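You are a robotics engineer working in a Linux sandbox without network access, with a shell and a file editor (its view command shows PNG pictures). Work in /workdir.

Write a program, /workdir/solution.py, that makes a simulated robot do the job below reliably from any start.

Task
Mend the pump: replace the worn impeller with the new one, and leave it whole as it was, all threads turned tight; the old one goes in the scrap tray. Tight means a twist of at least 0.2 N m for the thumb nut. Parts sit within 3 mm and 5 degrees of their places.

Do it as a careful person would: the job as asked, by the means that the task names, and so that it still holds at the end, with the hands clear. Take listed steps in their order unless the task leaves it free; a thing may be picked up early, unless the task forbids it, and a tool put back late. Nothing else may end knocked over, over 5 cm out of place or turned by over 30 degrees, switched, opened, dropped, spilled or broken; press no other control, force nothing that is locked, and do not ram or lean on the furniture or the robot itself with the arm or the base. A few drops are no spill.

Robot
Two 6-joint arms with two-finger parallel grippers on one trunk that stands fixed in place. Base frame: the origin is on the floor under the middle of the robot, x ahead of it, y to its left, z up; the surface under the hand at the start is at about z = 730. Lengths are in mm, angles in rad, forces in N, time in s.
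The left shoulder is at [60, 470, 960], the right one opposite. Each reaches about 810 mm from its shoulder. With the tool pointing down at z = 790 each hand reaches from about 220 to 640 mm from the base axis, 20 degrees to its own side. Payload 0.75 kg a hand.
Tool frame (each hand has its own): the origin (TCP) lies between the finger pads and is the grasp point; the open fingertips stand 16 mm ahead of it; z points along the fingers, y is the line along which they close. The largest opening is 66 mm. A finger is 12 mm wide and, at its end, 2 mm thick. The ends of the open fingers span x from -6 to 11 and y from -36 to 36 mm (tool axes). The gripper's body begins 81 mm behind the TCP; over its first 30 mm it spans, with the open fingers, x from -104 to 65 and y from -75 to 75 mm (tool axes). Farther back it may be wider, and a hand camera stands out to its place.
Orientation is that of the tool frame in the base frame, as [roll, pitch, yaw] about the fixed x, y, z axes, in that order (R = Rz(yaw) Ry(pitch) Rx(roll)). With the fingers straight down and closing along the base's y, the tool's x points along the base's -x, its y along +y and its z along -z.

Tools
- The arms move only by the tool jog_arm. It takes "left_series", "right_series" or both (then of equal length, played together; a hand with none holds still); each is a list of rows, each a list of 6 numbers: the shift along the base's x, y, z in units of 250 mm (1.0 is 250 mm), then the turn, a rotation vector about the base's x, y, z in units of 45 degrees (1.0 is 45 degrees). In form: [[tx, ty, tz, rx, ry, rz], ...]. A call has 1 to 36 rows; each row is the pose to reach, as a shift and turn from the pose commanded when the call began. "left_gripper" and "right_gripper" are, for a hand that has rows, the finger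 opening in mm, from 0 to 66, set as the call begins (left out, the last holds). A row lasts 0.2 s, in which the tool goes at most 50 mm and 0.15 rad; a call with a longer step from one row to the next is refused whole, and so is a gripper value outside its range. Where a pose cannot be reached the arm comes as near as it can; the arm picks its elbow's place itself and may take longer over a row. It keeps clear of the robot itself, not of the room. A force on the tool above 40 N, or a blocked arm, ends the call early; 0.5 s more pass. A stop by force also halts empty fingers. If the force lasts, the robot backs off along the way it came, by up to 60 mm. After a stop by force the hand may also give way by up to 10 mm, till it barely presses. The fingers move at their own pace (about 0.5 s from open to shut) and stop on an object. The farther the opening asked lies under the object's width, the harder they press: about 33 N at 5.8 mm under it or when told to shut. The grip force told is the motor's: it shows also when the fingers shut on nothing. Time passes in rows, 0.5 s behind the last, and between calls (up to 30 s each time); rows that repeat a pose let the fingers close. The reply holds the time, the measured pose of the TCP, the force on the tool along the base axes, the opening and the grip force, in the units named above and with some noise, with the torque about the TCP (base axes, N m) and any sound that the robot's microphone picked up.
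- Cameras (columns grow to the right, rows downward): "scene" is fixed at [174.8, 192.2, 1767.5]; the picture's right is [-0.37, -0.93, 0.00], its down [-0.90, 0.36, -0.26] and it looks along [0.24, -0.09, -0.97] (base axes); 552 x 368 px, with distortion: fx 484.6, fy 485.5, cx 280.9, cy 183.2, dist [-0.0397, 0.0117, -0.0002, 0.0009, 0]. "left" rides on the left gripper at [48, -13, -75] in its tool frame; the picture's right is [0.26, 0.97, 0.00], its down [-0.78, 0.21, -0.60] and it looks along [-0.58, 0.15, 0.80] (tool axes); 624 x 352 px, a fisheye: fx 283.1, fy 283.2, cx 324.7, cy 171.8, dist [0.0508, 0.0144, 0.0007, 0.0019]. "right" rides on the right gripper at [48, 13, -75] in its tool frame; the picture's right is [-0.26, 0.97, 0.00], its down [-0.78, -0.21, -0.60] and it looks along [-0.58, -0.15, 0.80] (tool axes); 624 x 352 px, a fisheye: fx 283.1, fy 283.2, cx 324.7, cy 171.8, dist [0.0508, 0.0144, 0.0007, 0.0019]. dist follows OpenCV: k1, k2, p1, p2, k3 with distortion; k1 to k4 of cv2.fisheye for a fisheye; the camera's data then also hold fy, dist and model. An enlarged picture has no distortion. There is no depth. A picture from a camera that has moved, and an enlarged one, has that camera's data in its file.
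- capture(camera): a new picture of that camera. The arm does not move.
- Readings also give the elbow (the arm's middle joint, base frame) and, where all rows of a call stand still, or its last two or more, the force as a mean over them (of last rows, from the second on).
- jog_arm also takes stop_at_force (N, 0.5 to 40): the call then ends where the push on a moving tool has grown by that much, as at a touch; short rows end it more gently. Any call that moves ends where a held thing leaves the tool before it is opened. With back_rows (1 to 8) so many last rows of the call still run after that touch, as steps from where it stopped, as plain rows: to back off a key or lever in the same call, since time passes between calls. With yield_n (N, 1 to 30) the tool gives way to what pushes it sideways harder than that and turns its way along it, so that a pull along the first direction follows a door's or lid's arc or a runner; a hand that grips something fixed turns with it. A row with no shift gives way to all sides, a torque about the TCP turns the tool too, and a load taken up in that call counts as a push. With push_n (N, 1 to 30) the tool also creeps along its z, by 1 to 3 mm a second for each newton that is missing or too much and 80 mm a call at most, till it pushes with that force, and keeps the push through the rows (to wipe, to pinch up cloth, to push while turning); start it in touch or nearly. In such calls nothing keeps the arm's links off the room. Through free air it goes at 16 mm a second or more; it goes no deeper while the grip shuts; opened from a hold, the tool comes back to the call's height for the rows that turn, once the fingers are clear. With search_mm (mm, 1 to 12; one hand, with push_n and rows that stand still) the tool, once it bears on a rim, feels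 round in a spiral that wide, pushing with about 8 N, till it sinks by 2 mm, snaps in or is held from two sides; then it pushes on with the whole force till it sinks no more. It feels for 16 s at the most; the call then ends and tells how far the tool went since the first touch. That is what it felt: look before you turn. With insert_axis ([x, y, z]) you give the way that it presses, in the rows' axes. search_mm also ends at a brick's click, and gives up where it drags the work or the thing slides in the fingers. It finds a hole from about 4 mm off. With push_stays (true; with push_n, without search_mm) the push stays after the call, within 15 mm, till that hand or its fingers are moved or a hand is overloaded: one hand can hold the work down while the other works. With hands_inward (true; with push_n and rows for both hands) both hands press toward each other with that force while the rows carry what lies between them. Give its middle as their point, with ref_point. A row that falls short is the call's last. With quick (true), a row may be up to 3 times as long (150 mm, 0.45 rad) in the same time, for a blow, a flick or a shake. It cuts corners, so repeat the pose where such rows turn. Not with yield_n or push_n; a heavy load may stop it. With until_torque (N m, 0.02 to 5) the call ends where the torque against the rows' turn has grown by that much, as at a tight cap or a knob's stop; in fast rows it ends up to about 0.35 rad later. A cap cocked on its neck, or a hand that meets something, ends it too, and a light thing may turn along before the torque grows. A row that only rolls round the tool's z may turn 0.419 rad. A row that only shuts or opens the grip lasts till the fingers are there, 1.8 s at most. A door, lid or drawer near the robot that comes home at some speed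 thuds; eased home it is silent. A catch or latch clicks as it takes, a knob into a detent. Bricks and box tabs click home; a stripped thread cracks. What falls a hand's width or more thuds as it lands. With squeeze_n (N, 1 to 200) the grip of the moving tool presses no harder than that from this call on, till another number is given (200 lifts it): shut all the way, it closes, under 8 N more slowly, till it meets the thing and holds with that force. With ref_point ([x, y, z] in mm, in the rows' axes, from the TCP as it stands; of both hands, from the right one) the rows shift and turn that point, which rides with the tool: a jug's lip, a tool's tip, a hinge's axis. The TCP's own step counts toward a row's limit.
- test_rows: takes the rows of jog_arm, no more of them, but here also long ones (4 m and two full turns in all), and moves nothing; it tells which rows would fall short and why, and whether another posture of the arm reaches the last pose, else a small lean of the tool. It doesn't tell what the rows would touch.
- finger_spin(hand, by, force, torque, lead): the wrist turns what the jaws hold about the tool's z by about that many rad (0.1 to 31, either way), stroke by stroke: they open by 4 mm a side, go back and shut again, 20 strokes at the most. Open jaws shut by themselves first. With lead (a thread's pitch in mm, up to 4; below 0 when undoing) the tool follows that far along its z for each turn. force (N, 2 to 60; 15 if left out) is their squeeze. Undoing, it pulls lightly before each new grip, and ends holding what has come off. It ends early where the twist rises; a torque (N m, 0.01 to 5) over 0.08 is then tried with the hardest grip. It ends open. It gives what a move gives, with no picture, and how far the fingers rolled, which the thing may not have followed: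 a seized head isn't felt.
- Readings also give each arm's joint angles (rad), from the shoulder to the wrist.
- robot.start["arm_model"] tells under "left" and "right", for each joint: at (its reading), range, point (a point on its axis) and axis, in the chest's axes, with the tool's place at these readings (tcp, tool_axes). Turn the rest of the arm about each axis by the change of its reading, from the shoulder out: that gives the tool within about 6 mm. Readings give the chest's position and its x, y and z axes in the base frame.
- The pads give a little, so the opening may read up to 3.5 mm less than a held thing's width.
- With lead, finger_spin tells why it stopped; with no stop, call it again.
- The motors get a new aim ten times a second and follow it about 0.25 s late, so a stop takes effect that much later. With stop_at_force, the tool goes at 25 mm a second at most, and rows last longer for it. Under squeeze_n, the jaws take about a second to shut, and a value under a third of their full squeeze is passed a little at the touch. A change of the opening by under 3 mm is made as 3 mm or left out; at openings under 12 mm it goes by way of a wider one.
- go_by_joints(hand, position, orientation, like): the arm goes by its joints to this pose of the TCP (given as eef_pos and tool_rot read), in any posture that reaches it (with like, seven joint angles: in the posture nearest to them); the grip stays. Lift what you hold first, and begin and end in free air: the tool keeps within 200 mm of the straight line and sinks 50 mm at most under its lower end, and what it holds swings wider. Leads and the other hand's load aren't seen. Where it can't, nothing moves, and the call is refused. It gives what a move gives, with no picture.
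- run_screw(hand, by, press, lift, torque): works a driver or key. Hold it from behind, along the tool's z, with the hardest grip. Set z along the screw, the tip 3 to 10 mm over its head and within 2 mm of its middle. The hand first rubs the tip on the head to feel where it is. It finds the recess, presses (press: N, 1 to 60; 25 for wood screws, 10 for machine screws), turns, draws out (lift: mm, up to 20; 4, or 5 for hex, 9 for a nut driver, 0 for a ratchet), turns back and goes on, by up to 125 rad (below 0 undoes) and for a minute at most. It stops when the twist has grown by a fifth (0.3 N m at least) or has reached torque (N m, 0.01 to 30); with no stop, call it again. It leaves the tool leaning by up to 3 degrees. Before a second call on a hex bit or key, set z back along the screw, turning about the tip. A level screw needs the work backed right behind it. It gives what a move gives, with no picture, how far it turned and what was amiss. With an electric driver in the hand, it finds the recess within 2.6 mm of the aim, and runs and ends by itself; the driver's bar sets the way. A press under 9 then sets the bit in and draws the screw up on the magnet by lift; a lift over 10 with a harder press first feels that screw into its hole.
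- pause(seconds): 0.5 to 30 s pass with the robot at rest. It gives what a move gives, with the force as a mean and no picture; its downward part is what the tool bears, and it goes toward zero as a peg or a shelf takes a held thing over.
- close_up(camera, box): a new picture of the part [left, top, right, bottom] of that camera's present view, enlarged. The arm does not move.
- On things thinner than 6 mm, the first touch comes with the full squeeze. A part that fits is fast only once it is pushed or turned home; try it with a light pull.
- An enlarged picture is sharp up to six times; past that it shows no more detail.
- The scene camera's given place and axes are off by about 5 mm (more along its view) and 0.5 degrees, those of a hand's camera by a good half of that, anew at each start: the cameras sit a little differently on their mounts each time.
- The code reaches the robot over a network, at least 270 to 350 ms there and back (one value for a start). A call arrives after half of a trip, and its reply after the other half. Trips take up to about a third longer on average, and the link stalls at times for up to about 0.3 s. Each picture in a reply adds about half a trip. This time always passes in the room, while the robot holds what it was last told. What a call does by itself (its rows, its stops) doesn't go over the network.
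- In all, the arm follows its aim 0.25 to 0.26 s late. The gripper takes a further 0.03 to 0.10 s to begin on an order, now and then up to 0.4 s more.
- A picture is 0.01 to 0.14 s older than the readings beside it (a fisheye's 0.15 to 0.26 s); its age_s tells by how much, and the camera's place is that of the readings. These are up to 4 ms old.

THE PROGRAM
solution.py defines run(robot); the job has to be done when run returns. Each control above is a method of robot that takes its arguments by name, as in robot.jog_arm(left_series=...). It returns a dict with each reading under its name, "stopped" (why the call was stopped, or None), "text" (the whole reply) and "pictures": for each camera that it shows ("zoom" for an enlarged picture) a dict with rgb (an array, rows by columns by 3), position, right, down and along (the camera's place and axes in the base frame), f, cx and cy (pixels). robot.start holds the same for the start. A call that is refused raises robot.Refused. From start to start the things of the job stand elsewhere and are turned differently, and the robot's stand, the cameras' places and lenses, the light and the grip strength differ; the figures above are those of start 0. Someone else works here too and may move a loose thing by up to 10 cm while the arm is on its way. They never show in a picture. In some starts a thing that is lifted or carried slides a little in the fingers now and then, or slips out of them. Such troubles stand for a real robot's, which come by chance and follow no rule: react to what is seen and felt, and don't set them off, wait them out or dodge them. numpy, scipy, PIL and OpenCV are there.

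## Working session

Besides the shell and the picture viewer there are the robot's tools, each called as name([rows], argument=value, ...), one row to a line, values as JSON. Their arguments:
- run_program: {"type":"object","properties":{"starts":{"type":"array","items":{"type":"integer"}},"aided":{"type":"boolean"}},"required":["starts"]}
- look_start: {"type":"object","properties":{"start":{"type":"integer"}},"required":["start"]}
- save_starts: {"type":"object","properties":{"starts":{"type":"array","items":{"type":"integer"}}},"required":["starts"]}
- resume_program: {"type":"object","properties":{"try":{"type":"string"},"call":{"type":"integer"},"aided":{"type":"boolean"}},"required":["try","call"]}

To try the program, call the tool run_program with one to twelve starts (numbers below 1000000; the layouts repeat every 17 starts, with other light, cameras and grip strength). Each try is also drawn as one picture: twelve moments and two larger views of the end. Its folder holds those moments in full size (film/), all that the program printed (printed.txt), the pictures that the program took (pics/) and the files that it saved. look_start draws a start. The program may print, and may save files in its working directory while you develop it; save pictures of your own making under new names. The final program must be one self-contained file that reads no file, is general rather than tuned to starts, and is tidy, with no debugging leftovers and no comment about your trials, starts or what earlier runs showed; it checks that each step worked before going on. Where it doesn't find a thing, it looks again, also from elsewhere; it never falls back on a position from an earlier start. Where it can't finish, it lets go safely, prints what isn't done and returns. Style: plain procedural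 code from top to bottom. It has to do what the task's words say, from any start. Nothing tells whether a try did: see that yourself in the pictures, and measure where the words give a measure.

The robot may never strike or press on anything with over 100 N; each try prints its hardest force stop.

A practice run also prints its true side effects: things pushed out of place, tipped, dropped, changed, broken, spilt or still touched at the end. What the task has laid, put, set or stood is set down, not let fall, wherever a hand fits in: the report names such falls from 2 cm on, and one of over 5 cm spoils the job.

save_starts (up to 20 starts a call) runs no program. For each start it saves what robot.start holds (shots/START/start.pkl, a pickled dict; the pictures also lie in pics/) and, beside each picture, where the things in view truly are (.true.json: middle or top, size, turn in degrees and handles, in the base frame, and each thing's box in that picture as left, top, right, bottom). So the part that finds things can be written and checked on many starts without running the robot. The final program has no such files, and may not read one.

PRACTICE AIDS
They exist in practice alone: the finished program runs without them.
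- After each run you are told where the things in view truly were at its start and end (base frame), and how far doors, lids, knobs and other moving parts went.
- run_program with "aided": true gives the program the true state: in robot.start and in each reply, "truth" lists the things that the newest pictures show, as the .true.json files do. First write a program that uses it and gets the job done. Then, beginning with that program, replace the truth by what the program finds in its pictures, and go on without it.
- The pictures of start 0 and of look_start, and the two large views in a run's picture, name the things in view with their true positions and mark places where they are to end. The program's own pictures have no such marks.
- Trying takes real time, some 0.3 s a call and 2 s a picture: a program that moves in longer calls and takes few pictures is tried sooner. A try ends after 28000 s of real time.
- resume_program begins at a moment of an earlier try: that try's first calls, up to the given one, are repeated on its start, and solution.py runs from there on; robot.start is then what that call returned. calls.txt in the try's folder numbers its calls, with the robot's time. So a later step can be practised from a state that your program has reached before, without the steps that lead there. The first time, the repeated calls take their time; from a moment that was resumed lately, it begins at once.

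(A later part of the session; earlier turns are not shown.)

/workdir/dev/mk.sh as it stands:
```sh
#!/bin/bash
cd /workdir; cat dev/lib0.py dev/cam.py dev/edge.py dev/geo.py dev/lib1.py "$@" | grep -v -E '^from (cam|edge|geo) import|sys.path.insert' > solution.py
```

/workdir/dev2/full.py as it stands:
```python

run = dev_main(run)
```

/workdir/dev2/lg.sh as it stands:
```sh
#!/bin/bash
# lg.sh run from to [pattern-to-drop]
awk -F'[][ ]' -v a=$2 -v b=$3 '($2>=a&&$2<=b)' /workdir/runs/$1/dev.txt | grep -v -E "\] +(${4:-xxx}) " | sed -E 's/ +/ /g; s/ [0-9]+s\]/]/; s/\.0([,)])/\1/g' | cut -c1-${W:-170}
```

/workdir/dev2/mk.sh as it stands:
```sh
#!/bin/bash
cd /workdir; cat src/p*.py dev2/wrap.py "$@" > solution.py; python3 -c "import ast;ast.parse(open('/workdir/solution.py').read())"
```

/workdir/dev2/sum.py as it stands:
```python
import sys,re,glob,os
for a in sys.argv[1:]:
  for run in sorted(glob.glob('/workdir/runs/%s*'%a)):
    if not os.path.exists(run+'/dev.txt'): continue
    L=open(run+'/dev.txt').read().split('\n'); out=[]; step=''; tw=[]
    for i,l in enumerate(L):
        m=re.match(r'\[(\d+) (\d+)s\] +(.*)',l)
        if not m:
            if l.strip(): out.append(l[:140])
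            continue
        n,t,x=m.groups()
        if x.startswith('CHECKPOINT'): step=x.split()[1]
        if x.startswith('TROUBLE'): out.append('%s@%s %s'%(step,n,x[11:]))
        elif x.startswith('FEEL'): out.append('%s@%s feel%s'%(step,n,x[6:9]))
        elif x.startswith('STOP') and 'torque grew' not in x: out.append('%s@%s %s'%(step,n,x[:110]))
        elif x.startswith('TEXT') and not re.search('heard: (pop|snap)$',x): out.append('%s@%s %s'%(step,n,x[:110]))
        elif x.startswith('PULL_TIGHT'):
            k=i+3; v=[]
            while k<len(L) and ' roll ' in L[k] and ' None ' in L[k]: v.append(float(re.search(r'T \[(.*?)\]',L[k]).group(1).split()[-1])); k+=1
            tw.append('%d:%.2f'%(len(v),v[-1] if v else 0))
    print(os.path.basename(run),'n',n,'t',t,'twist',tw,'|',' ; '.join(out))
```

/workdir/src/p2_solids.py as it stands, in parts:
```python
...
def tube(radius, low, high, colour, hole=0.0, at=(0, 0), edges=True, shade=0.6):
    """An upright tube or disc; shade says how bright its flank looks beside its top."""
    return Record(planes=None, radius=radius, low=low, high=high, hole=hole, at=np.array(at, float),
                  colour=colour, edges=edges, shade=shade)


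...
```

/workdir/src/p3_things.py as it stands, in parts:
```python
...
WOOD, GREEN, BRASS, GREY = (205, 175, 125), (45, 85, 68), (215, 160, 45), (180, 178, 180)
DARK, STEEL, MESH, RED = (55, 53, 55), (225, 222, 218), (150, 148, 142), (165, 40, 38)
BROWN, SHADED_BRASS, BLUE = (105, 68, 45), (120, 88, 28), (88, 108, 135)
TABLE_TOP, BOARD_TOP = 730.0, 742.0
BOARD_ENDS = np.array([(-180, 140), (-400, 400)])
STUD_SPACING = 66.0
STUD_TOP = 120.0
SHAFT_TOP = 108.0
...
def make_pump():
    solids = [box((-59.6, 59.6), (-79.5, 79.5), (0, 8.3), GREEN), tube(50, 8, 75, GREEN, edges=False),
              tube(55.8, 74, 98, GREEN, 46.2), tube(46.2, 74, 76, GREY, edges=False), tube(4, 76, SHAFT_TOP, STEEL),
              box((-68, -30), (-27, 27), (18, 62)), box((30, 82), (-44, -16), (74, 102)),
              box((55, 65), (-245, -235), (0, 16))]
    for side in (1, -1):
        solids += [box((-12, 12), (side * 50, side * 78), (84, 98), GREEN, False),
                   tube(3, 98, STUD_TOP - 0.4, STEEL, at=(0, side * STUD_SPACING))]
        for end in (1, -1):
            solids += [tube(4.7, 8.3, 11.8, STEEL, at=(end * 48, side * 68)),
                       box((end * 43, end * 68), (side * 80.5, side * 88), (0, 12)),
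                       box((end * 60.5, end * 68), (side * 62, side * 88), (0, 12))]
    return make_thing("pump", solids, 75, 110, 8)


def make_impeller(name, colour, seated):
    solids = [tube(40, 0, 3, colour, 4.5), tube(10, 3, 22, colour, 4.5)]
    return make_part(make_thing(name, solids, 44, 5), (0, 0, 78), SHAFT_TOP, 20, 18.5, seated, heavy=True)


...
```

```bash
cd /workdir && cat > dev2/sub.py <<'E'
def sub(f,a,b,n=1):
    f='/workdir/src/'+[x for x in __import__('os').listdir('/workdir/src') if x.startswith(f)][0]
    s=open(f).read(); assert s.count(a)>=1,(f,a)
    if n==1: assert s.count(a)==1,(f,a,s.count(a))
    open(f,'w').write(s.replace(a,b))
E
python3 - <<'E'
exec(open('/workdir/dev2/sub.py').read())
sub('p3','''BROWN, SHADED_BRASS, BLUE = (105, 68, 45), (120, 88, 28), (88, 108, 135)
''','''BROWN, SHADED_BRASS, BLUE = (105, 68, 45), (120, 88, 28), (88, 108, 135)
DULL_STEEL, SHADED_STEEL = (135, 130, 130), (95, 93, 93)
''')
sub('p3','''              tube(55.8, 74, 98, GREEN, 46.2), tube(46.2, 74, 76, GREY, edges=False), tube(4, 76, SHAFT_TOP, STEEL),
''','''              tube(55.8, 74, 98, GREEN, 46.2), tube(46.2, 74, 76, SHADED_STEEL, edges=False),
              tube(4, 76, SHAFT_TOP - 0.8, DULL_STEEL, edges=False, shade=0.9),
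              tube(3.2, SHAFT_TOP - 0.1, SHAFT_TOP, STEEL),
''')
sub('p3','''                   tube(3, 98, STUD_TOP - 0.4, STEEL, at=(0, side * STUD_SPACING))]
''','''                   tube(3, 98, STUD_TOP - 0.8, DULL_STEEL, at=(0, side * STUD_SPACING), shade=0.9),
                   tube(2.1, STUD_TOP - 0.1, STUD_TOP, STEEL, at=(0, side * STUD_SPACING))]
''')
sub('p3','''tube(10, 3, 22, colour, 4.5)]''','''tube(10, 5, 22, colour, 4.5)]''')
E
time python3 dev2/marg.py r 032 | cut -c1-130; grep -E "^\[(34[6-9]|35[0-9]) " runs/032_start19/dev.txt | grep -E " fit |TROUB" | sed -E 's/ +/ /g' | cut -c1-190 | awk 'NR<3||NR>7'
```

```text
cover          ground                               n 16 min 0.86 p10 0.88 med 0.91 cnt 144 032_start33:76(124) 032_start19:37(145
cover          held                                 n 16 min 0.78 p10 0.82 med 0.84 cnt 109 032_start19:92(97) 032_start19:33(118)
cover          up                                   n  8 min 0.76 p10 0.77 med 0.81 cnt 109 032_start14:89(93) 032_start13:116(107
hub cap        ground                               n 16 min 0.91 p10 0.95 med 0.99 cnt 109 032_start19:41(101) 032_start19:81(102
hub cap        held                                 n 16 min 0.89 p10 0.90 med 0.95 cnt  78 032_start37:74(74) 032_start14:78(75)
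hub cap        up                                   n  8 min 0.91 p10 0.94 med 1.00 cnt 101 032_start13:109(92) 032_start19:87(97)
new impeller   ground                               n 24 min 0.57 p10 0.65 med 0.78 cnt 100 032_start27:69(85) 032_start37:65(83)
new impeller   ground                             S n  8 min 0.63 p10 0.66 med 0.82 cnt 134 032_start24:3(107) 032_start37:5(116)
new impeller   held                                 n 18 min 0.61 p10 0.71 med 0.80 cnt  76 032_start13:74(57) 032_start13:57(69)
new impeller   up                                   n 14 min 0.65 p10 0.73 med 0.80 cnt  77 032_start13:70(84) 032_start13:103(75)
pump                                                n 43 min 0.65 p10 0.71 med 0.77 cnt 247 032_start19:49(232) 032_start14:69(175
pump            held                                n 10 min 0.55 p10 0.64 med 0.70 cnt  72 032_start14:71(57) 032_start33:62(46)
pump           new                                  n 10 min 0.62 p10 0.64 med 0.67 cnt 208 032_start13:76(201) 032_start14:74(216
pump           new held                             n  8 min 0.56 p10 0.58 med 0.66 cnt 145 032_start14:77(118) 032_start37:72(122
pump           new+hub                              n 16 min 0.67 p10 0.69 med 0.74 cnt 282 032_start14:80(289) 032_start19:86(278
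pump           new+hub held                         n  8 min 0.00 p10 0.41 med 0.73 cnt  18 032_start27:90(0) 032_start13:112(17)
pump           new+hub+cov                          n 18 min 0.61 p10 0.63 med 0.71 cnt 192 032_start14:88(147) 032_start33:82(151
pump           new+hub+cov held                     n  9 min 0.65 p10 0.67 med 0.77 cnt  42 032_start24:85(36) 032_start13:119(42)
pump           new+hub+cov+str                      n  8 min 0.76 p10 0.79 med 0.84 cnt 317 032_start24:88(297) 032_start14:103(31
pump           new+hub+cov+str held                 n  8 min 0.82 p10 0.83 med 0.87 cnt 241 032_start24:91(241) 032_start13:125(23
pump           new+hub+cov+str+rig                  n 24 min 0.76 p10 0.77 med 0.81 cnt 278 032_start19:114(284) 032_start15:97(28
pump           new+hub+cov+str+rig held             n  8 min 0.53 p10 0.61 med 0.69 cnt  98 032_start14:115(87) 032_start33:101(92
pump           new+hub+cov+str+rig+lef              n 24 min 0.61 p10 0.67 med 0.72 cnt 218 032_start14:118(233) 032_start14:121(2
pump           wor                                  n  8 min 0.75 p10 0.76 med 0.78 cnt 237 032_start14:37(256) 032_start33:36(213
pump           wor+hub                              n  8 min 0.78 p10 0.80 med 0.82 cnt 313 032_start13:31(283) 032_start19:38(322
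pump           wor+hub+cov                          n  8 min 0.84 p10 0.84 med 0.85 cnt 208 032_start33:28(190) 032_start13:27(208
pump           wor+hub+cov+str                      n  8 min 0.86 p10 0.86 med 0.87 cnt 340 032_start33:24(312) 032_start13:23(337
pump           wor+hub+cov+str+lef                  n 16 min 0.73 p10 0.74 med 0.78 cnt 234 032_start13:19(231) 032_start13:18(230
pump           wor+hub+cov+str+rig+lef              n 48 min 0.70 p10 0.78 med 0.82 cnt 363 032_start19:9(451) 032_start37:12(565)
pump           wor+hub+cov+str+rig+lef            S n  8 min 0.79 p10 0.80 med 0.82 cnt 660 032_start33:1(650) 032_start13:1(660)
scrap tray     ground                               n 19 min 0.60 p10 0.66 med 0.72 cnt 151 032_start37:53(109) 032_start37:59(108
scrap tray     ground                             S n  8 min 0.74 p10 0.75 med 0.81 cnt 212 032_start33:2(198) 032_start14:2(163)
scrap tray     ground (holding)                     n  8 min 0.64 p10 0.68 med 0.85 cnt  94 032_start37:55(34) 032_start14:60(103)
strainer       ground                               n 19 min 0.82 p10 0.84 med 0.86 cnt 248 032_start19:31(235) 032_start24:28(248
strainer       held                                 n 18 min 0.82 p10 0.84 med 0.87 cnt 224 032_start19:107(213) 032_start13:120(2
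strainer       up                                   n  8 min 0.86 p10 0.87 med 0.90 cnt 250 032_start37:90(245) 032_start19:109(24
thumb nut      ground                               n 32 min 0.97 p10 0.99 med 1.00 cnt  76 032_start13:17(74) 032_start37:91(74)
thumb nut      held                                 n 32 min 0.91 p10 0.96 med 1.00 cnt  45 032_start13:15(42) 032_start15:17(41)
thumb nut      up                                   n 32 min 0.90 p10 0.91 med 0.95 cnt  63 032_start13:141(63) 032_start14:122(63
worn impeller  ground                               n 27 min 0.67 p10 0.82 med 0.90 cnt 127 032_start19:67(86) 032_start15:56(117)
worn impeller  held                                 n 17 min 0.84 p10 0.86 med 0.92 cnt  93 032_start33:37(71) 032_start19:43(90)
[347 790s] fit 95 pump share 0.72 n 203 (537.7 124.4 741.7 | h -0.2 tilt -0.0 0.0) moved [ 0.5 0.1 -0.06 -0.03 -0.01 -0.19] [(536.0, 130.0, 802.0, -90.0, 0)]
[350 800s] fit 96 strainer share 0.00 n 0 (457.9 428.9 740.8 | h 0.4 tilt 0.0 0.0) moved [0. 0. 0. 0. 0. 0.] [(390.0, 379.0, 759.0, -90.0, 0)]
[350 800s] TROUBLE in pick the strainer is not where it was
[356 810s] fit 102 strainer share 0.96 n 282 (396.4 373.2 741.4 | h -0.4 tilt 0.1 -0.0) moved [-3.47 -1.78 -0.56 0.02 0.1 -0.43] [(390.0, 379.0, 759.0, -90.0, 0)]
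[359 819s] fit 103 pump share 0.74 n 212 (538.0 124.4 741.7 | h -0.1 tilt -0.0 0.0) moved [ 0.29 0. 0.05 -0.02 -0. 0.05] [(536.0, 130.0, 802.0, -90.0, 0)]
real	0m44.588s
user	1m24.977s
sys	0m1.396s
```

```bash
cd /workdir && dev2/mk.sh dev2/full.py
```

```text
(no output)
```

run_program(starts=[100,101,102,103,104,105,106,107,108,109,110,111], aided=true)

```text
start 100: the program ran to its end; ended at 1367 s after 624 calls; force stops 1, the hardest at 40 N; side effects: none; picture: runs/033_start100/film.png
truly, at the start (base frame, mm): new impeller middle [477.0, -29.0, 753.0], turned -11.0 degrees; pump cover middle [429.0, 130.0, 852.0], turned -90.0 degrees; inlet strainer middle [429.0, 130.0, 863.0], turned -90.0 degrees; thumb nut middle [429.0, 196.0, 858.0], turned -90.0 degrees; thumb nut middle [429.0, 64.0, 858.0], turned -90.0 degrees; scrap tray top [339.0, -140.0, 746.0], turned -90.0 degrees; coolant pump middle [436.0, 130.0, 802.0], turned -90.0 degrees; pump board middle [409.0, 130.0, 742.0], turned -90.0 degrees; scrap tray middle [339.0, -140.0, 754.0], turned -90.0 degrees; leaflet middle [722.0, 130.0, 863.0], turned -79.0 degrees
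truly, at the end (base frame, mm): pump cover middle [430.0, 128.0, 852.0], turned -90.0 degrees; inlet strainer middle [430.0, 128.0, 863.0], turned -90.0 degrees; thumb nut middle [429.0, 195.0, 858.0], turned -16.0 degrees; thumb nut middle [429.0, 63.0, 858.0], turned -48.0 degrees; worn impeller middle [341.0, -137.0, 757.0], turned -101.0 degrees; scrap tray top [339.0, -140.0, 746.0], turned -90.0 degrees
Trouble: the new impeller slipped out of the fingers.
Trouble: the hub cap is not where it was.
Trouble: the fingers missed the hub cap.
Trouble: the left arm fell short: stopped in row 3 (left hand): the force on the tool passed its limit at 40 N (the readings are from after the stop); the commanded pose is now the measured one.
Trouble: the fingers missed the hub cap.
Trouble: the cover slipped out of the fingers.
The pump is mended.

start 101: the program ran to its end; ended at 1176 s after 515 calls; force stops 0; side effects: none; picture: runs/033_start101/film.png
truly, at the start (base frame, mm): new impeller middle [523.0, -236.0, 753.0], turned 24.0 degrees; pump cover middle [429.0, 80.0, 852.0], turned -90.0 degrees; inlet strainer middle [429.0, 80.0, 863.0], turned -90.0 degrees; thumb nut middle [429.0, 146.0, 858.0], turned -90.0 degrees; thumb nut middle [429.0, 14.0, 858.0], turned -90.0 degrees; scrap tray top [339.0, -190.0, 746.0], turned -90.0 degrees; coolant pump middle [436.0, 80.0, 802.0], turned -90.0 degrees; pump board middle [409.0, 80.0, 742.0], turned -90.0 degrees; scrap tray middle [339.0, -190.0, 754.0], turned -90.0 degrees
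truly, at the end (base frame, mm): pump cover middle [430.0, 79.0, 852.0], turned -90.0 degrees; inlet strainer middle [431.0, 79.0, 863.0], turned -90.0 degrees; thumb nut middle [430.0, 145.0, 858.0], turned -79.0 degrees; thumb nut middle [430.0, 13.0, 858.0], turned -14.0 degrees; worn impeller middle [340.0, -190.0, 757.0], turned -101.0 degrees; scrap tray top [339.0, -190.0, 746.0], turned -90.0 degrees
The pump is mended.

start 102: the program ran to its end; ended at 1046 s after 473 calls; force stops 0; side effects: none; picture: runs/033_start102/film.png
truly, at the start (base frame, mm): new impeller middle [466.0, 67.0, 753.0], turned -152.0 degrees; pump cover middle [429.0, 230.0, 852.0], turned -90.0 degrees; inlet strainer middle [429.0, 230.0, 863.0], turned -90.0 degrees; thumb nut middle [429.0, 296.0, 858.0], turned -90.0 degrees; thumb nut middle [429.0, 164.0, 858.0], turned -90.0 degrees; scrap tray top [339.0, -40.0, 746.0], turned -90.0 degrees; scrap tray middle [339.0, -40.0, 754.0], turned -90.0 degrees; coolant pump middle [436.0, 230.0, 802.0], turned -90.0 degrees; pump board middle [409.0, 230.0, 742.0], turned -90.0 degrees
truly, at the end (base frame, mm): pump cover middle [429.0, 229.0, 852.0], turned -90.0 degrees; inlet strainer middle [430.0, 229.0, 863.0], turned -90.0 degrees; thumb nut middle [430.0, 296.0, 858.0], turned -32.0 degrees; thumb nut middle [429.0, 164.0, 858.0], turned -78.0 degrees; worn impeller middle [339.0, -41.0, 757.0], turned -119.0 degrees; scrap tray top [339.0, -40.0, 746.0], turned -90.0 degrees; coolant pump middle [436.0, 230.0, 802.0], turned -90.0 degrees
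The pump is mended.

start 103: the program ran to its end; ended at 1117 s after 499 calls; force stops 0; side effects: none; picture: runs/033_start103/film.png
truly, at the start (base frame, mm): new impeller middle [470.0, -142.0, 753.0], turned 120.0 degrees; pump cover middle [429.0, 130.0, 852.0], turned -90.0 degrees; inlet strainer middle [429.0, 130.0, 863.0], turned -90.0 degrees; thumb nut middle [429.0, 196.0, 858.0], turned -90.0 degrees; thumb nut middle [429.0, 64.0, 858.0], turned -90.0 degrees; scrap tray top [339.0, -140.0, 746.0], turned -90.0 degrees; scrap tray middle [339.0, -140.0, 754.0], turned -90.0 degrees; coolant pump middle [436.0, 130.0, 802.0], turned -90.0 degrees; pump board middle [409.0, 130.0, 742.0], turned -90.0 degrees
truly, at the end (base frame, mm): pump cover middle [429.0, 131.0, 852.0], turned -90.0 degrees; inlet strainer middle [430.0, 130.0, 863.0], turned -90.0 degrees; thumb nut middle [430.0, 197.0, 858.0], turned -20.0 degrees; thumb nut middle [430.0, 65.0, 858.0], turned -88.0 degrees; worn impeller middle [339.0, -140.0, 757.0], turned -105.0 degrees; scrap tray top [339.0, -140.0, 746.0], turned -90.0 degrees
The pump is mended.

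start 104: the program ran to its end; ended at 1261 s after 537 calls; force stops 0; side effects: none; picture: runs/033_start104/film.png
truly, at the start (base frame, mm): new impeller middle [617.0, -195.0, 753.0], turned 136.0 degrees; pump cover middle [529.0, 130.0, 852.0], turned -90.0 degrees; inlet strainer middle [529.0, 130.0, 863.0], turned -90.0 degrees; thumb nut middle [529.0, 196.0, 858.0], turned -90.0 degrees; thumb nut middle [529.0, 64.0, 858.0], turned -90.0 degrees; scrap tray top [439.0, -140.0, 746.0], turned -90.0 degrees; scrap tray middle [439.0, -140.0, 754.0], turned -90.0 degrees; coolant pump middle [536.0, 130.0, 802.0], turned -90.0 degrees; pump board middle [509.0, 130.0, 742.0], turned -90.0 degrees
truly, at the end (base frame, mm): pump cover middle [530.0, 129.0, 852.0], turned -90.0 degrees; inlet strainer middle [530.0, 129.0, 863.0], turned -90.0 degrees; thumb nut middle [530.0, 196.0, 858.0], turned -86.0 degrees; thumb nut middle [530.0, 64.0, 858.0], turned 18.0 degrees; worn impeller middle [439.0, -139.0, 757.0], turned -130.0 degrees; scrap tray top [439.0, -140.0, 746.0], turned -90.0 degrees
The pump is mended.

start 105: the program ran to its end; ended at 1344 s after 570 calls; force stops 0; side effects: none; picture: runs/033_start105/film.png
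truly, at the start (base frame, mm): new impeller middle [624.0, -146.0, 752.0], turned -8.0 degrees; pump cover middle [479.0, 130.0, 852.0], turned -90.0 degrees; inlet strainer middle [479.0, 130.0, 863.0], turned -90.0 degrees; thumb nut middle [479.0, 196.0, 858.0], turned -90.0 degrees; thumb nut middle [479.0, 64.0, 858.0], turned -90.0 degrees; scrap tray top [480.0, -37.0, 746.0], turned 93.0 degrees; coolant pump middle [486.0, 130.0, 802.0], turned -90.0 degrees; scrap tray middle [480.0, -37.0, 754.0], turned 93.0 degrees; pump board middle [459.0, 130.0, 742.0], turned -90.0 degrees; leaflet middle [741.0, 136.0, 863.0], turned -87.0 degrees
truly, at the end (base frame, mm): pump cover middle [479.0, 128.0, 852.0], turned -90.0 degrees; inlet strainer middle [479.0, 128.0, 863.0], turned -90.0 degrees; thumb nut middle [479.0, 195.0, 858.0], turned -10.0 degrees; thumb nut middle [479.0, 63.0, 858.0], turned -22.0 degrees; worn impeller middle [481.0, -38.0, 757.0], turned -137.0 degrees; scrap tray top [480.0, -37.0, 746.0], turned 93.0 degrees
Trouble: the left thumb nut slipped out of the fingers.
Trouble: the left arm fell short: stopped in row 9 (left hand): the held thing left the tool; the commanded pose is now the measured one.
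Trouble: the left thumb nut is not where it was.
The pump is mended.

start 106: the program ran to its end; ended at 1164 s after 513 calls; force stops 0; side effects: none; picture: runs/033_start106/film.png
truly, at the start (base frame, mm): new impeller middle [446.0, -21.0, 753.0], turned -179.0 degrees; pump cover middle [429.0, 130.0, 852.0], turned -90.0 degrees; inlet strainer middle [429.0, 130.0, 863.0], turned -90.0 degrees; thumb nut middle [429.0, 196.0, 858.0], turned -90.0 degrees; thumb nut middle [429.0, 64.0, 858.0], turned -90.0 degrees; scrap tray top [339.0, -140.0, 746.0], turned -90.0 degrees; scrap tray middle [339.0, -140.0, 754.0], turned -90.0 degrees; coolant pump middle [436.0, 130.0, 802.0], turned -90.0 degrees; pump board middle [409.0, 130.0, 742.0], turned -90.0 degrees; leaflet middle [714.0, 31.0, 863.0], turned -87.0 degrees
truly, at the end (base frame, mm): pump cover middle [430.0, 128.0, 852.0], turned -89.0 degrees; inlet strainer middle [430.0, 128.0, 863.0], turned -90.0 degrees; thumb nut middle [429.0, 195.0, 858.0], turned -9.0 degrees; thumb nut middle [430.0, 63.0, 858.0], turned -74.0 degrees; worn impeller middle [338.0, -137.0, 757.0], turned -102.0 degrees; scrap tray top [339.0, -139.0, 746.0], turned -90.0 degrees
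Trouble: the new impeller is not where it was.
The pump is mended.

start 107: the program ran to its end; ended at 1214 s after 541 calls; force stops 0; side effects: none; picture: runs/033_start107/film.png
truly, at the start (base frame, mm): new impeller middle [538.0, -184.0, 753.0], turned 43.0 degrees; pump cover middle [429.0, 130.0, 852.0], turned -90.0 degrees; inlet strainer middle [429.0, 130.0, 863.0], turned -90.0 degrees; thumb nut middle [429.0, 196.0, 858.0], turned -90.0 degrees; thumb nut middle [429.0, 64.0, 858.0], turned -90.0 degrees; scrap tray top [339.0, -140.0, 746.0], turned -90.0 degrees; scrap tray middle [339.0, -140.0, 754.0], turned -90.0 degrees; coolant pump middle [436.0, 130.0, 802.0], turned -90.0 degrees; pump board middle [409.0, 130.0, 742.0], turned -90.0 degrees
truly, at the end (base frame, mm): pump cover middle [431.0, 128.0, 852.0], turned -90.0 degrees; inlet strainer middle [431.0, 128.0, 863.0], turned -90.0 degrees; thumb nut middle [430.0, 195.0, 858.0], turned -79.0 degrees; thumb nut middle [430.0, 63.0, 858.0], turned -111.0 degrees; worn impeller middle [340.0, -140.0, 757.0], turned -154.0 degrees; scrap tray top [339.0, -140.0, 746.0], turned -90.0 degrees
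Trouble: the cover stuck on its way down.
The pump is mended.

start 108: the program ran to its end; ended at 1195 s after 519 calls; force stops 0; side effects: none; picture: runs/033_start108/film.png
truly, at the start (base frame, mm): new impeller middle [474.0, -146.0, 753.0], turned 95.0 degrees; pump cover middle [429.0, 130.0, 852.0], turned -90.0 degrees; inlet strainer middle [429.0, 130.0, 863.0], turned -90.0 degrees; thumb nut middle [429.0, 196.0, 858.0], turned -90.0 degrees; scrap tray top [339.0, -140.0, 746.0], turned -90.0 degrees; coolant pump middle [436.0, 130.0, 802.0], turned -90.0 degrees; pump board middle [409.0, 130.0, 742.0], turned -90.0 degrees; scrap tray middle [339.0, -140.0, 754.0], turned -90.0 degrees; leaflet middle [707.0, 215.0, 863.0], turned -87.0 degrees
truly, at the end (base frame, mm): pump cover middle [431.0, 129.0, 852.0], turned -90.0 degrees; inlet strainer middle [431.0, 129.0, 863.0], turned -90.0 degrees; thumb nut middle [431.0, 195.0, 858.0], turned -15.0 degrees; thumb nut middle [430.0, 63.0, 858.0], turned -78.0 degrees; worn impeller middle [340.0, -139.0, 757.0], turned -105.0 degrees; scrap tray top [339.0, -140.0, 746.0], turned -90.0 degrees
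Trouble: the cover slipped out of the fingers.
The pump is mended.

start 109: the program ran to its end; ended at 1615 s after 666 calls; force stops 0; side effects: none; picture: runs/033_start109/film.png
truly, at the start (base frame, mm): new impeller middle [442.0, -59.0, 753.0], turned -92.0 degrees; pump cover middle [479.0, 80.0, 852.0], turned -90.0 degrees; inlet strainer middle [479.0, 80.0, 863.0], turned -90.0 degrees; thumb nut middle [479.0, 146.0, 858.0], turned -90.0 degrees; thumb nut middle [479.0, 14.0, 858.0], turned -90.0 degrees; scrap tray top [389.0, -190.0, 746.0], turned -90.0 degrees; coolant pump middle [486.0, 80.0, 802.0], turned -90.0 degrees; pump board middle [459.0, 80.0, 742.0], turned -90.0 degrees; scrap tray middle [389.0, -190.0, 754.0], turned -90.0 degrees
truly, at the end (base frame, mm): pump cover middle [479.0, 79.0, 852.0], turned -90.0 degrees; inlet strainer middle [479.0, 81.0, 863.0], turned -90.0 degrees; thumb nut middle [479.0, 146.0, 858.0], turned -20.0 degrees; thumb nut middle [478.0, 14.0, 858.0], turned 64.0 degrees; worn impeller middle [390.0, -189.0, 757.0], turned -119.0 degrees; scrap tray top [389.0, -190.0, 746.0], turned -90.0 degrees
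Trouble: the new impeller slipped out of the fingers.
Trouble: the right thumb nut did not take its thread.
Trouble: the right thumb nut is not where it was.
Trouble: the right thumb nut stuck on its way down.
The pump is mended.

start 110: the program ran to its end; ended at 1108 s after 497 calls; force stops 0; side effects: none; picture: runs/033_start110/film.png
truly, at the start (base frame, mm): new impeller middle [505.0, -166.0, 753.0], turned -71.0 degrees; pump cover middle [429.0, 130.0, 852.0], turned -90.0 degrees; inlet strainer middle [429.0, 130.0, 863.0], turned -90.0 degrees; thumb nut middle [429.0, 196.0, 858.0], turned -90.0 degrees; thumb nut middle [429.0, 64.0, 858.0], turned -90.0 degrees; scrap tray top [339.0, -140.0, 746.0], turned -90.0 degrees; scrap tray middle [339.0, -140.0, 754.0], turned -90.0 degrees; coolant pump middle [436.0, 130.0, 802.0], turned -90.0 degrees; pump board middle [409.0, 130.0, 742.0], turned -90.0 degrees
truly, at the end (base frame, mm): pump cover middle [430.0, 129.0, 852.0], turned -89.0 degrees; inlet strainer middle [430.0, 129.0, 863.0], turned -89.0 degrees; thumb nut middle [429.0, 196.0, 858.0], turned -16.0 degrees; thumb nut middle [430.0, 64.0, 858.0], turned -62.0 degrees; worn impeller middle [339.0, -139.0, 757.0], turned -154.0 degrees; scrap tray top [339.0, -140.0, 746.0], turned -90.0 degrees
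The pump is mended.

start 111: the program ran to its end; ended at 1189 s after 509 calls; force stops 0; side effects: none; picture: runs/033_start111/film.png
truly, at the start (base frame, mm): new impeller middle [478.0, -239.0, 753.0], turned -119.0 degrees; pump cover middle [379.0, 80.0, 852.0], turned -90.0 degrees; inlet strainer middle [379.0, 80.0, 863.0], turned -90.0 degrees; thumb nut middle [379.0, 146.0, 858.0], turned -90.0 degrees; thumb nut middle [379.0, 14.0, 858.0], turned -90.0 degrees; scrap tray top [457.0, -76.0, 746.0], turned -179.0 degrees; coolant pump middle [386.0, 80.0, 802.0], turned -90.0 degrees; pump board middle [359.0, 80.0, 742.0], turned -90.0 degrees; scrap tray middle [457.0, -76.0, 754.0], turned -179.0 degrees
truly, at the end (base frame, mm): pump cover middle [381.0, 79.0, 852.0], turned -90.0 degrees; inlet strainer middle [380.0, 79.0, 863.0], turned -91.0 degrees; thumb nut middle [380.0, 146.0, 858.0], turned -78.0 degrees; thumb nut middle [380.0, 14.0, 858.0], turned -131.0 degrees; worn impeller middle [457.0, -77.0, 757.0], turned -107.0 degrees; scrap tray top [457.0, -76.0, 746.0], turned -179.0 degrees
The pump is mended.
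```

```bash
cd /workdir; python3 dev2/sum.py 033 | sed -E 's/ ; [0-9]+@[0-9]+ feel[0-9.]+//g' | cut -c1-700
```

```text
033_start100 n 624 t 1367 twist ['7:0.35', '9:0.37'] | 07@287 insert the new impeller slipped out of the fingers ; 08@329 pick the hub cap is not where it was ; 08@348 pick the fingers missed the hub cap ; 08@356 STOP stopped in row 3 (left hand): the force on the tool passed its limit at 40 N (the readings are from after ; 08@357 pick the left arm fell short: stopped in row 3 (left hand): the force on the tool passed its limit at 40 N (the readings are from after the stop); the commanded pose is now the measured one ; 08@372 pick the fingers missed the hub cap ; 09@412 STOP stopped in row 6 (left hand): the held thing left the tool; the commanded pose is now the measured one ; 09@412 TEXT s
033_start101 n 515 t 1176 twist ['12:0.36', '7:0.35'] | 12@465 feel1.0
033_start102 n 473 t 1045 twist ['8:0.37', '9:0.35'] | 11@348 feel1.0
033_start103 n 499 t 1117 twist ['10:0.33', '9:0.38'] | 11@379 feel1.0
033_start104 n 537 t 1261 twist ['15:0.28', '12:0.38'] | 11@395 feel1.0
033_start105 n 570 t 1344 twist ['9:0.39', '8:0.35'] | 02@102 STOP stopped in row 7 (left hand): the held thing left the tool; the commanded pose is now the measured one ; 02@102 TEXT stopped in row 7 (left hand): the held thing left the tool; the commanded pose is now the measured one ; 02@103 pick the left thumb nut slipped out of the fingers ; 02@117 STOP stopped in row 9 (left hand): the held thing left the tool; the commanded pose is now the measured one ; 02@117 TEXT stopped in row 9 (left hand): the held thing left the tool; the commanded pose is now the measured one ; 02@118 undo the left arm fell short: stopped in row 9 (left hand): the held thing left the tool; the commanded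 pose i
033_start106 n 513 t 1164 twist ['7:0.38', '8:0.34'] | 07@239 pick the new impeller is not where it was
033_start107 n 541 t 1214 twist ['8:0.35', '12:0.35'] | 09@325 feel1.0 ; 09@328 insert the cover stuck on its way down
033_start108 n 519 t 1195 twist ['14:0.34', '8:0.35'] | 04@146 STOP stopped in row 5 (left hand): the held thing left the tool; the commanded pose is now the measured one ; 04@146 TEXT heard: thud ; 04@146 TEXT stopped in row 5 (left hand): the held thing left the tool; the commanded pose is now the measured one ; 04@147 park the cover slipped out of the fingers
033_start109 n 666 t 1615 twist ['11:0.37', '10:0.34'] | 07@243 STOP stopped in row 7 (right hand): the held thing left the tool; the commanded pose is now the measured one ; 07@243 TEXT stopped in row 7 (right hand): the held thing left the tool; the commanded pose is now the measured one ; 07@244 pick the new impeller slipped out of the fingers ; 11@425 TEXT heard: thud ; 11@457 tighten the right thumb nut did not take its thread ; 11@461 pick the right thumb nut is not where it was ; 11@508 insert the right thumb nut stuck on its way down
033_start110 n 497 t 1108 twist ['9:0.34', '9:0.37'] | 07@272 feel1.0
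033_start111 n 509 t 1189 twist ['10:0.34', '9:0.33'] | 08@300 feel1.0
```

```bash
cd /workdir && W=180 dev2/lg.sh 033_start100 283 296 "settle" | grep -v "fit.*share 0.[0-3]"; echo ...; W=180 dev2/lg.sh 033_start100 324 385 "settle" | grep -v "fit.*share 0.[0-4]" | grep -v "move.* 92[0-9].* w 66"
```

```text
[286] move left (432.5 120.3 875.6 | h -42.7 tilt -0.6 0.4) off [-0.07 -0.74 0.2 -0.18 -0.14 -0.1 ] F [ 0.7 -1.6 -2.4] T [-0.02 -0.02 -0.02] w 18.1 32
[287] TROUBLE in insert the new impeller slipped out of the fingers
[287] RECOVER
[288] fingers 32.0 F [ 1.8 -2. -1. ] T [-0.02 0.07 -0.03] w 31.6 0
[289] move left (432.2 120.4 883.8 | h -42.9 tilt -0.6 0.6) off [-0.18 -0.68 -0.4 0.01 0.13 0.08] F [ 1.4 -1.7 1.1] T [ 0.11 0.06 -0.01] w 31.6 0
[290] move left (432.0 119.7 924.0 | h -42.8 tilt -0.8 0.6) off [-0.85 0.42 0.58 0.06 0.17 0.06] F [ 1. -1.1 0.3] T [0.1 0.03 0.01] w 31.6 0
[290] SEARCH new impeller
[290] SPOT_FROM_HAND left new impeller
[291] move left (388.0 160.5 964.0 | h -42.7 tilt 0.0 0) off [ 1.12 -0.33 0.16 -0.13 -0.2 -0.06] F [ 2.8 -2.3 -0.1] T [ 0.02 0.07 -0.03] w 65.6 0
[294] fit 75 new impeller share 0.80 n 113 (433.2 119.9 818.7 | h 2.4 tilt 0.0 0) moved [-1.99 0.09 -1.26 -0. 0.01 2.37] [(429, 130, 831, 25, 0)]
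[294] INSTALL new impeller
[295] move left (432.6 119.7 964.1 | h -42.7 tilt 0.0 0) off [-1.16 0.63 -0.73 -0.07 0.1 0.13] F [-0.6 0.6 -0.1] T [0.11 0.03 0.02] w 65.6 0
[296] move left (432.6 119.7 914.8 | h -42.7 tilt 0.0 0) off [ 0.33 -0.3 -1.85 -0.12 0.01 -0.12] F [ 0.4 0.2 -1. ] T [-0.05 -0.14 0.04] w 65.6 0
...
[324] fit 83 pump share 0.74 n 239 (432.5 119.2 741.9 | h -0.3 tilt 0.0 -0) moved [-0.06 0. -0.46 0.02 0.01 0.16] [(436, 129, 802, -90, 0)]
[325] fit 84 new impeller share 0.76 n 99 (432.8 119.1 819.0 | h -0.3 tilt 0.2 -0.2) moved [ 0.24 -0.1 -0.93 0.16 0.24 0. ] [(429, 129, 831, 35, 0)]
[325] CHECKPOINT 08 call 325
[325] INSTALL hub cap
[325] PICK left hub cap
[328] move left (507.2 299.3 802.9 | h -31.7 tilt 0.0 0) off [-0.21 -0.88 1.18 -0.07 0.14 -0.28] F [ 0.7 0.8 -0.8] T [ 0.01 -0.02 0. ] w 66.0 0
[329] TROUBLE in pick the hub cap is not where it was
[329] RECOVER
[330] fingers 66.0 F [ 4. -1. -0.5] T [-0.03 0.12 0.01] w 66.0 0
[331] move left (507.1 298.4 823.9 | h -31.9 tilt 0.1 -0.2) off [ 0.33 -0.43 -0.14 0.02 -0.07 0.1 ] F [ 2.6 -0.9 -1. ] T [ 0.07 0.14 -0.02] w 66.0 0
[332] SEARCH hub cap
[332] SPOT_FROM_HAND left hub cap
[333] move left (450.9 320.0 964.0 | h -20.2 tilt 0.0 0) off [-1.12 -0.13 2.43 -0.12 -0.35 0.11] F [ 0.3 -0.3 -0.4] T [ 0. -0.08 0.01] w 66.0 0
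[335] fit 91 hub cap share 0.94 n 104 (469.7 253.5 741.3 | h -0.0 tilt -0.0 0) moved [ 0.14 0.52 -0.66 -0.05 -0.01 -0. ] [(463, 264, 749, -80, 0)]
[335] INSTALL hub cap
[335] PICK left hub cap
[336] move left (469.7 253.5 966.5 | h -27.2 tilt 0.0 0) off [-0.94 0.21 -1.76 0.1 0.44 -0.11] F [ 1.3 -0.2 -1.1] T [ 0.07 0.02 -0.01] w 66.0 0
[337] move left (469.7 253.5 803.0 | h -27.2 tilt 0.0 0) off [ 0.87 -1.63 -0.46 -0.05 -0.11 0.1 ] F [-0.5 -0.2 -0.7] T [-0.06 -0.13 0.03] w 66.0 0
[338] fit 92 hub cap share 0.95 n 105 (468.6 253.0 742.0 | h -0.0 tilt -0.0 0) moved [-1.04 -0.52 0.05 -0. -0. -0. ] [(463, 264, 749, -80, 0)]
[339] move left (468.6 253.0 777.0 | h -27.3 tilt 0.0 0) off [ 1.87 -2.17 5.2 -0.44 -0.48 -0.35] F [0.5 1.2 2.8] T [-0.44 0.02 -0.16] w 31.0 0
[340] move left (468.6 253.0 761.0 | h -27.3 tilt 0.0 0) off [ 6.23 -4.68 21.19 -1.24 -1.68 -2.4 ] F [-11.9 7. 18.2] T [-1.56 -0.13 -0.71] w 31.0 0
[345] fingers 0 F [ 4.9 -0.3 15.8] T [-1.2 0.65 -0.02] w 0.0 26
[346] fingers 31 F [ 4. -0.6 12.6] T [-0.96 0.63 0.16] w 31.0 0
[347] move left (476.4 249.0 792.6 | h -25.9 tilt 6.9 -3.8) off [-0.81 0.45 -2.41 0.31 0.24 0.01] F [ 1.3 -0.3 -0.6] T [ 0.05 0. -0.04] w 31.0 0
[348] move left (476.4 249.0 822.6 | h -25.9 tilt 6.9 -3.8) off [-0.94 1.13 -4.63 0.4 0.2 0.03] F [ 3.9 -1.8 -0.1] T [0.04 0.16 0.03] w 66.0 0
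[348] TROUBLE in pick the fingers missed the hub cap
[348] RECOVER
[349] fingers 66.0 F [ 3.5 -2. -0.4] T [ 0.02 0.16 -0.02] w 66.0 0
[350] move left (475.2 250.1 837.8 | h -25.9 tilt 6.8 -3.4) off [-0.09 0.33 -2.77 0.22 0.09 -0.06] F [ 1.3 -0.5 -0.4] T [ 0.07 0.11 -0.03] w 66.0 0
[351] INSTALL hub cap
[351] PICK left hub cap
[352] move left (468.6 253.0 803.0 | h -27.3 tilt 0.0 0) off [ 1.24 0.21 -1.31 -0.03 -0.1 -0.25] F [ 0.2 -1. 0.4] T [-0.05 -0.09 0.03] w 66.0 0
[353] fit 93 hub cap share 0.97 n 107 (468.6 252.9 742.0 | h -0.0 tilt -0.0 0) moved [-0.06 -0.05 -0.05 -0. -0. 0. ] [(463, 263, 749, -80, 0)]
[354] move left (468.6 252.9 777.0 | h -27.3 tilt 0.0 0) off [ 0.91 0.64 2.78 -0.1 -0.12 -0.46] F [-3.4 2.6 4.2] T [-0.56 -0.02 -0.25] w 31.0 0
[355] move left (468.6 252.9 761.0 | h -27.3 tilt 0.0 0) off [ 5.2 -1.41 18.49 -0.76 -1.39 -2.23] F [-9.8 8.7 22.5] T [-2.19 0.11 -0.98] w 31.0 0
[356] STOP stopped in row 3 (left hand): the force on the tool passed its limit at 40 N (the readings are from after the stop); the commanded pose is now the measured one
[357] TROUBLE in pick the left arm fell short: stopped in row 3 (left hand): the force on the tool passed its limit at 40 N (the readings are from after the stop); the commanded po
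[357] RECOVER
[358] fingers 39.0 F [ 0.5 -0.9 0.7] T [-0.05 0. 0. ] w 39.0 0
[359] move left (469.7 254.9 787.7 | h -27.3 tilt 1.9 -0.8) off [-1.35 1.61 -4.29 0.45 0.24 0.14] F [-1.1 1.1 -0.6] T [-0.02 -0.04 -0.05] w 39.0 0
[360] move left (468.3 256.5 924.0 | h -27.1 tilt 1.6 -0.4) off [-1.23 2.18 -5.97 0.56 0.29 0.33] F [ 0.6 0.1 -0.4] T [-0.02 0.07 0.03] w 39.0 0
[360] INSTALL hub cap
[360] PICK left hub cap
[361] move left (468.6 252.9 803.0 | h -27.3 tilt 0.0 0) off [-2.18 0.17 -2.2 0.33 0.11 0.04] F [-1.1 -0.3 -1. ] T [ 0.04 0.02 -0.02] w 66.0 0
[362] fit 94 hub cap share 0.95 n 105 (468.9 253.1 742.1 | h -0.0 tilt -0.0 0) moved [ 0.34 0.14 0.07 -0. -0. -0. ] [(463, 263, 749, -80, 0)]
[363] move left (468.9 253.1 777.1 | h -27.2 tilt 0.0 0) off [ 0.11 -1.95 3.74 -0.17 -0.28 -0.67] F [-4.2 2.4 5.7] T [-0.54 -0.14 -0.25] w 31.0 0
[364] move left (468.9 253.1 761.1 | h -27.2 tilt 0.0 0) off [ 4.56 -4.37 19.24 -1.08 -1.56 -2.66] F [-13.4 8.2 24.3] T [-2.5 -0.29 -1.07] w 31.0 0
[369] fingers 0 F [ 8.8 -4.9 15.8] T [-0.65 1.05 0.29] w 0.0 26
[370] fingers 31 F [ 4.3 -2.5 13.5] T [-0.66 0.68 0.35] w 31.0 0
[371] move left (475.1 247.7 792.6 | h -25.0 tilt 7.1 -4.1) off [-1.67 1.84 -5.12 0.43 0.33 0.18] F [ 3.6 -1.5 0.4] T [ 0.06 0.12 -0.01] w 31.0 0
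[372] move left (475.1 247.7 822.6 | h -25.0 tilt 7.1 -4.1) off [-2.1 2.14 -6.57 0.64 0.47 0.34] F [ 2.3 0.1 -1.1] T [ 0.01 -0.06 -0.02] w 66.0 0
[372] TROUBLE in pick the fingers missed the hub cap
[372] RECOVER
[373] fingers 66.0 F [ 1.1 -0.6 -0.9] T [-0.01 -0.12 0.01] w 66.0 0
[374] move left (472.8 249.9 836.1 | h -24.7 tilt 6.6 -3.5) off [-2.2 2.6 -5.15 0.69 0.6 0.02] F [ 1.5 -0.5 -0.7] T [-0.05 0.02 -0.01] w 66.0 0
[375] INSTALL hub cap
[375] PICK left hub cap
[376] move left (468.9 253.1 803.1 | h -27.2 tilt 0.0 0) off [-0.97 2.38 -3.09 0.32 0.24 0.29] F [-2.1 1.3 -0.8] T [-0.11 -0.18 0.02] w 66.0 0
[377] fit 95 hub cap share 0.97 n 107 (468.6 252.9 742.0 | h -0.0 tilt -0.0 0) moved [-0.29 -0.2 -0.06 -0. -0. 0. ] [(463, 263, 749, -80, 0)]
[378] move left (468.6 252.9 777.0 | h -27.3 tilt 0.0 0) off [-0.48 2.53 -4.35 0.45 0.58 -0.07] F [ 4.7 -2.8 -1.6] T [ 0. 0.15 -0.01] w 31.0 0
[379] move left (468.6 252.9 761.0 | h -27.3 tilt 0.0 0) off [ 2.4 0.72 5.27 -0.21 -0.25 -0.4 ] F [-3.3 4.9 9.8] T [-1.18 -0.02 -0.3 ] w 31.0 0
[384] fingers 0 F [1.3 1.7 6.9] T [-0.55 0.51 -0.01] w 16.7 32
[385] move left (470.0 254.5 781.8 | h -26.7 tilt 2.1 -1) off [-1.8 0.68 -4.84 0.37 0.4 0.06] F [ 1.9 0.1 -0.9] T [ 0. -0.02 -0.04] w 16.7 33
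[385] INSERT left
```

```bash
cd /workdir && W=180 dev2/lg.sh 033_start105 96 140 "settle" | grep -v "fit.*share 0.[0-3]" | grep -v "move.* 92[0-9].* w 66" | cut -c1-165| head -60
```

```text
[96] fit 24 pump share 0.70 n 202 (476.0 132.8 742.7 | h 0.3 tilt -0.0 -0.1) moved [-0.19 0.33 0.54 0.05 -0.01 -0.05] [(486, 130, 802, -90, 0)]
[97] move left (475.7 198.8 895.2 | h -33.3 tilt 0.0 0) off [ 0.29 -0.06 1.82 -0.09 -0.19 -0.09] F [ 1.8 -0.1 0.2] T [0.03 0.05 0.01] w 38.4 0
[98] move left (475.7 198.8 879.2 | h -33.3 tilt 0.0 0) off [ 1.39 -0.84 0.01 -0.02 -0.11 -0.14] F [ 5.4 -3.1 0.5] T [0.08 0.14 0.03] w 38.4 0
[101] fingers 0 F [-1.5 0.2 0.2] T [-0.09 -0.05 0.01] w 24.9 33
[102] STOP stopped in row 7 (left hand): the held thing left the tool; the commanded pose is now the measured one
[102] TEXT stopped in row 7 (left hand): the held thing left the tool; the commanded pose is now the measured one
[103] TROUBLE in pick the left thumb nut slipped out of the fingers
[103] RECOVER
[104] fingers 32.0 F [-0.2 0.1 -0.4] T [-0.07 -0.07 0. ] w 32.1 0
[105] move left (474.6 200.0 918.1 | h -33.4 tilt -0.5 0.5) off [-0.91 -0.01 -0.9 0.08 0.16 -0.08] F [ 3.8 -2.9 0. ] T [ 0.1 0.13 -0.02] w 32.1 0
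[105] SEARCH left thumb nut
[105] SPOT_FROM_HAND left left thumb nut
[106] move left (424.3 232.9 964.0 | h -33.3 tilt 0.0 0) off [ 0.4 -0.49 1.84 -0.15 -0.02 -0.05] F [-0.3 -0.2 -0.5] T [ 0.01 -0.07 -0.01] w 66.0 0
[110] fit 37 left thumb nut share 0.64 n 49 (475.6 202.0 853.8 | h -0.1 tilt -0.0 0) moved [ 2.2 -0.12 -2.15 -0. -0. -0.15] [(478, 198, 865, -13, 23), (409, 309, 750
[110] TAKE_OFF_NUT left thumb nut
[110] UNDO left left thumb nut
[111] move left (475.7 198.8 966.1 | h -33.3 tilt 0.0 0) off [-0.87 0.37 0.83 0.06 -0.08 -0.14] F [-2.9 3.1 -1.9] T [-0.15 -0.13 0.01] w 66.0 0
[112] move left (475.7 198.8 914.2 | h -33.3 tilt 0.0 0) off [ 1.09 -1.16 3.05 -0.2 -0.12 0.12] F [ 0.7 0.5 -0.3] T [-0.01 -0.04 0.03] w 66.0 0
[113] fit 38 pump share 0.48 n 139 (475.8 132.4 742.7 | h -0.2 tilt 0.0 -0) moved [-0.2 -0.39 0.02 0.04 0. -0.44] [(486, 130, 802, -90, 0)]
[114] move left (476.0 198.4 894.2 | h -33.3 tilt 0.0 0) off [ 0.88 0.13 1.49 0.07 -0.16 -0.01] F [ 3.6 -1.8 0.4] T [ 0. 0.12 -0.01] w 32.1 0
[115] move left (476.0 198.4 872.2 | h -33.3 tilt 0.0 0) off [ 0.43 -0.05 -0.82 -0.07 -0. -0.1 ] F [-0.6 0.1 -0.5] T [ 0. -0.07 0.06] w 32.1 0
[116] roll -2.850 at -2.841 32 [ 0.62 66.25 128.77] F [-0.4 1. -1.2] T [-0.07 -0.1 -0.03] w 32.1 0
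[117] STOP stopped in row 9 (left hand): the held thing left the tool; the commanded pose is now the measured one
[117] TEXT stopped in row 9 (left hand): the held thing left the tool; the commanded pose is now the measured one
[118] TROUBLE in undo the left arm fell short: stopped in row 9 (left hand): the held thing left the tool; the commanded pose is now the measured one
[118] RECOVER
[119] fingers 32.0 F [ 0. 2.1 -0.5] T [-0.03 -0.04 -0.05] w 31.8 0
[120] move left (488.1 222.9 892.5 | h -70.5 tilt 0.5 2.3) off [-1.89 0.77 -2.5 0.06 0.29 0.06] F [ 6.3 -4.3 0.1] T [ 0.1 0.11 -0.01] w 32.1 0
[121] move left (486.2 223.7 924.0 | h -70.5 tilt 0.2 2.4) off [-0.66 0.48 -1.68 0.17 0.15 0.05] F [-0.8 1.7 -0.1] T [0.09 0.09 0.02] w 32.1 0
[121] TAKE_OFF_NUT left thumb nut
[121] UNDO left left thumb nut
[123] move left (476.0 198.4 914.2 | h -33.3 tilt 0.0 0) off [-0.22 -0.28 0.91 -0.07 -0.13 -0.03] F [-2.6 1.7 -1.2] T [-0.02 -0.1 -0.01] w 66.0 0
[124] fit 39 pump share 0.74 n 213 (476.0 131.6 742.8 | h 0.3 tilt -0.0 -0.1) moved [ 0.21 -0.82 0.09 0.06 -0. 0.49] [(486, 129, 802, -90, 0)]
[125] move left (475.6 197.6 894.3 | h -33.4 tilt 0.0 0) off [ 0.94 -0.05 -1. 0.06 0.05 -0.08] F [ 1.4 -0.6 -0.4] T [-0.03 -0.09 0. ] w 32.1 0
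[126] move left (475.6 197.6 872.3 | h -33.4 tilt 0.0 0) off [ 0.16 0.07 0.99 -0.01 -0.11 -0.17] F [ 0.6 -0.9 -0.1] T [-0.03 0. 0.02] w 32.1 0
[127] roll -2.850 at -2.837 32 [ -0.5 66.07 130.19] F [-0.7 0.1 -1. ] T [-0.1 -0.13 -0.02] w 32.1 0
[128] roll 2.850 at 2.847 0 [ -0.21 66.07 130.38] F [ 2.7 -1.7 -0.2] T [-0.03 0.07 -0.02] w 24.9 33
[129] roll -2.850 at -2.839 32 [ -1.1 66.17 130.19] F [-3.4 1.3 -0.5] T [-0.07 -0.15 -0.04] w 31.8 0
[130] roll 2.850 at 2.841 22 [ -0.51 66.77 131.18] F [-1.7 1.6 0.7] T [-0.02 -0.05 0. ] w 24.9 19
[131] roll -2.850 at -2.835 32 [ -0.41 66.27 131.39] F [-1.6 1.5 -0.4] T [ 0.05 -0.01 -0.01] w 32.1 0
[132] roll 2.850 at 2.836 22 [ -0.11 66.27 131.49] F [-1.4 1.1 -0.6] T [ 0.03 -0.03 -0.01] w 24.9 16
[133] roll -2.850 at -2.837 32 [ -0.1 66.27 131.3 ] F [ 1.1 0.3 -0.3] T [0.04 0.04 0. ] w 31.8 0
[134] roll 2.850 at 2.834 22 [ -0. 66.47 131.29] F [ 4.4 -3.7 1.3] T [ 0.13 0.12 -0.03] w 24.6 16
[135] roll -2.850 at -2.838 32 [ -0.4 66.77 131.29] F [-4.1 2.9 -1.4] T [-0.12 -0.11 -0.01] w 31.5 0
[136] roll 2.850 at 2.834 22 [ -0.21 66.27 131.69] F [0.3 0. 0.2] T [0. 0.01 0.03] w 24.6 16
[137] roll -2.850 at -2.840 32 [ -0.3 66.27 131.71] F [ 1.1 -0.8 0.4] T [-0.01 -0.07 -0.02] w 31.5 0
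[138] roll 2.850 at 2.834 22 [ -0.71 66.57 130.98] F [-1. 1.2 0.2] T [-0.07 -0.13 0.02] w 24.6 16
[139] roll -2.850 at -2.847 32 [ -0.5 66.87 131.29] F [ 0.2 -0.6 0.6] T [0.14 0.07 0.01] w 31.8 0
[140] roll 2.850 at 2.843 22 [ -0.61 66.67 131.49] F [ 2.7 -0.9 -1. ] T [ 0.02 -0.01 -0.05] w 24.9 19
```

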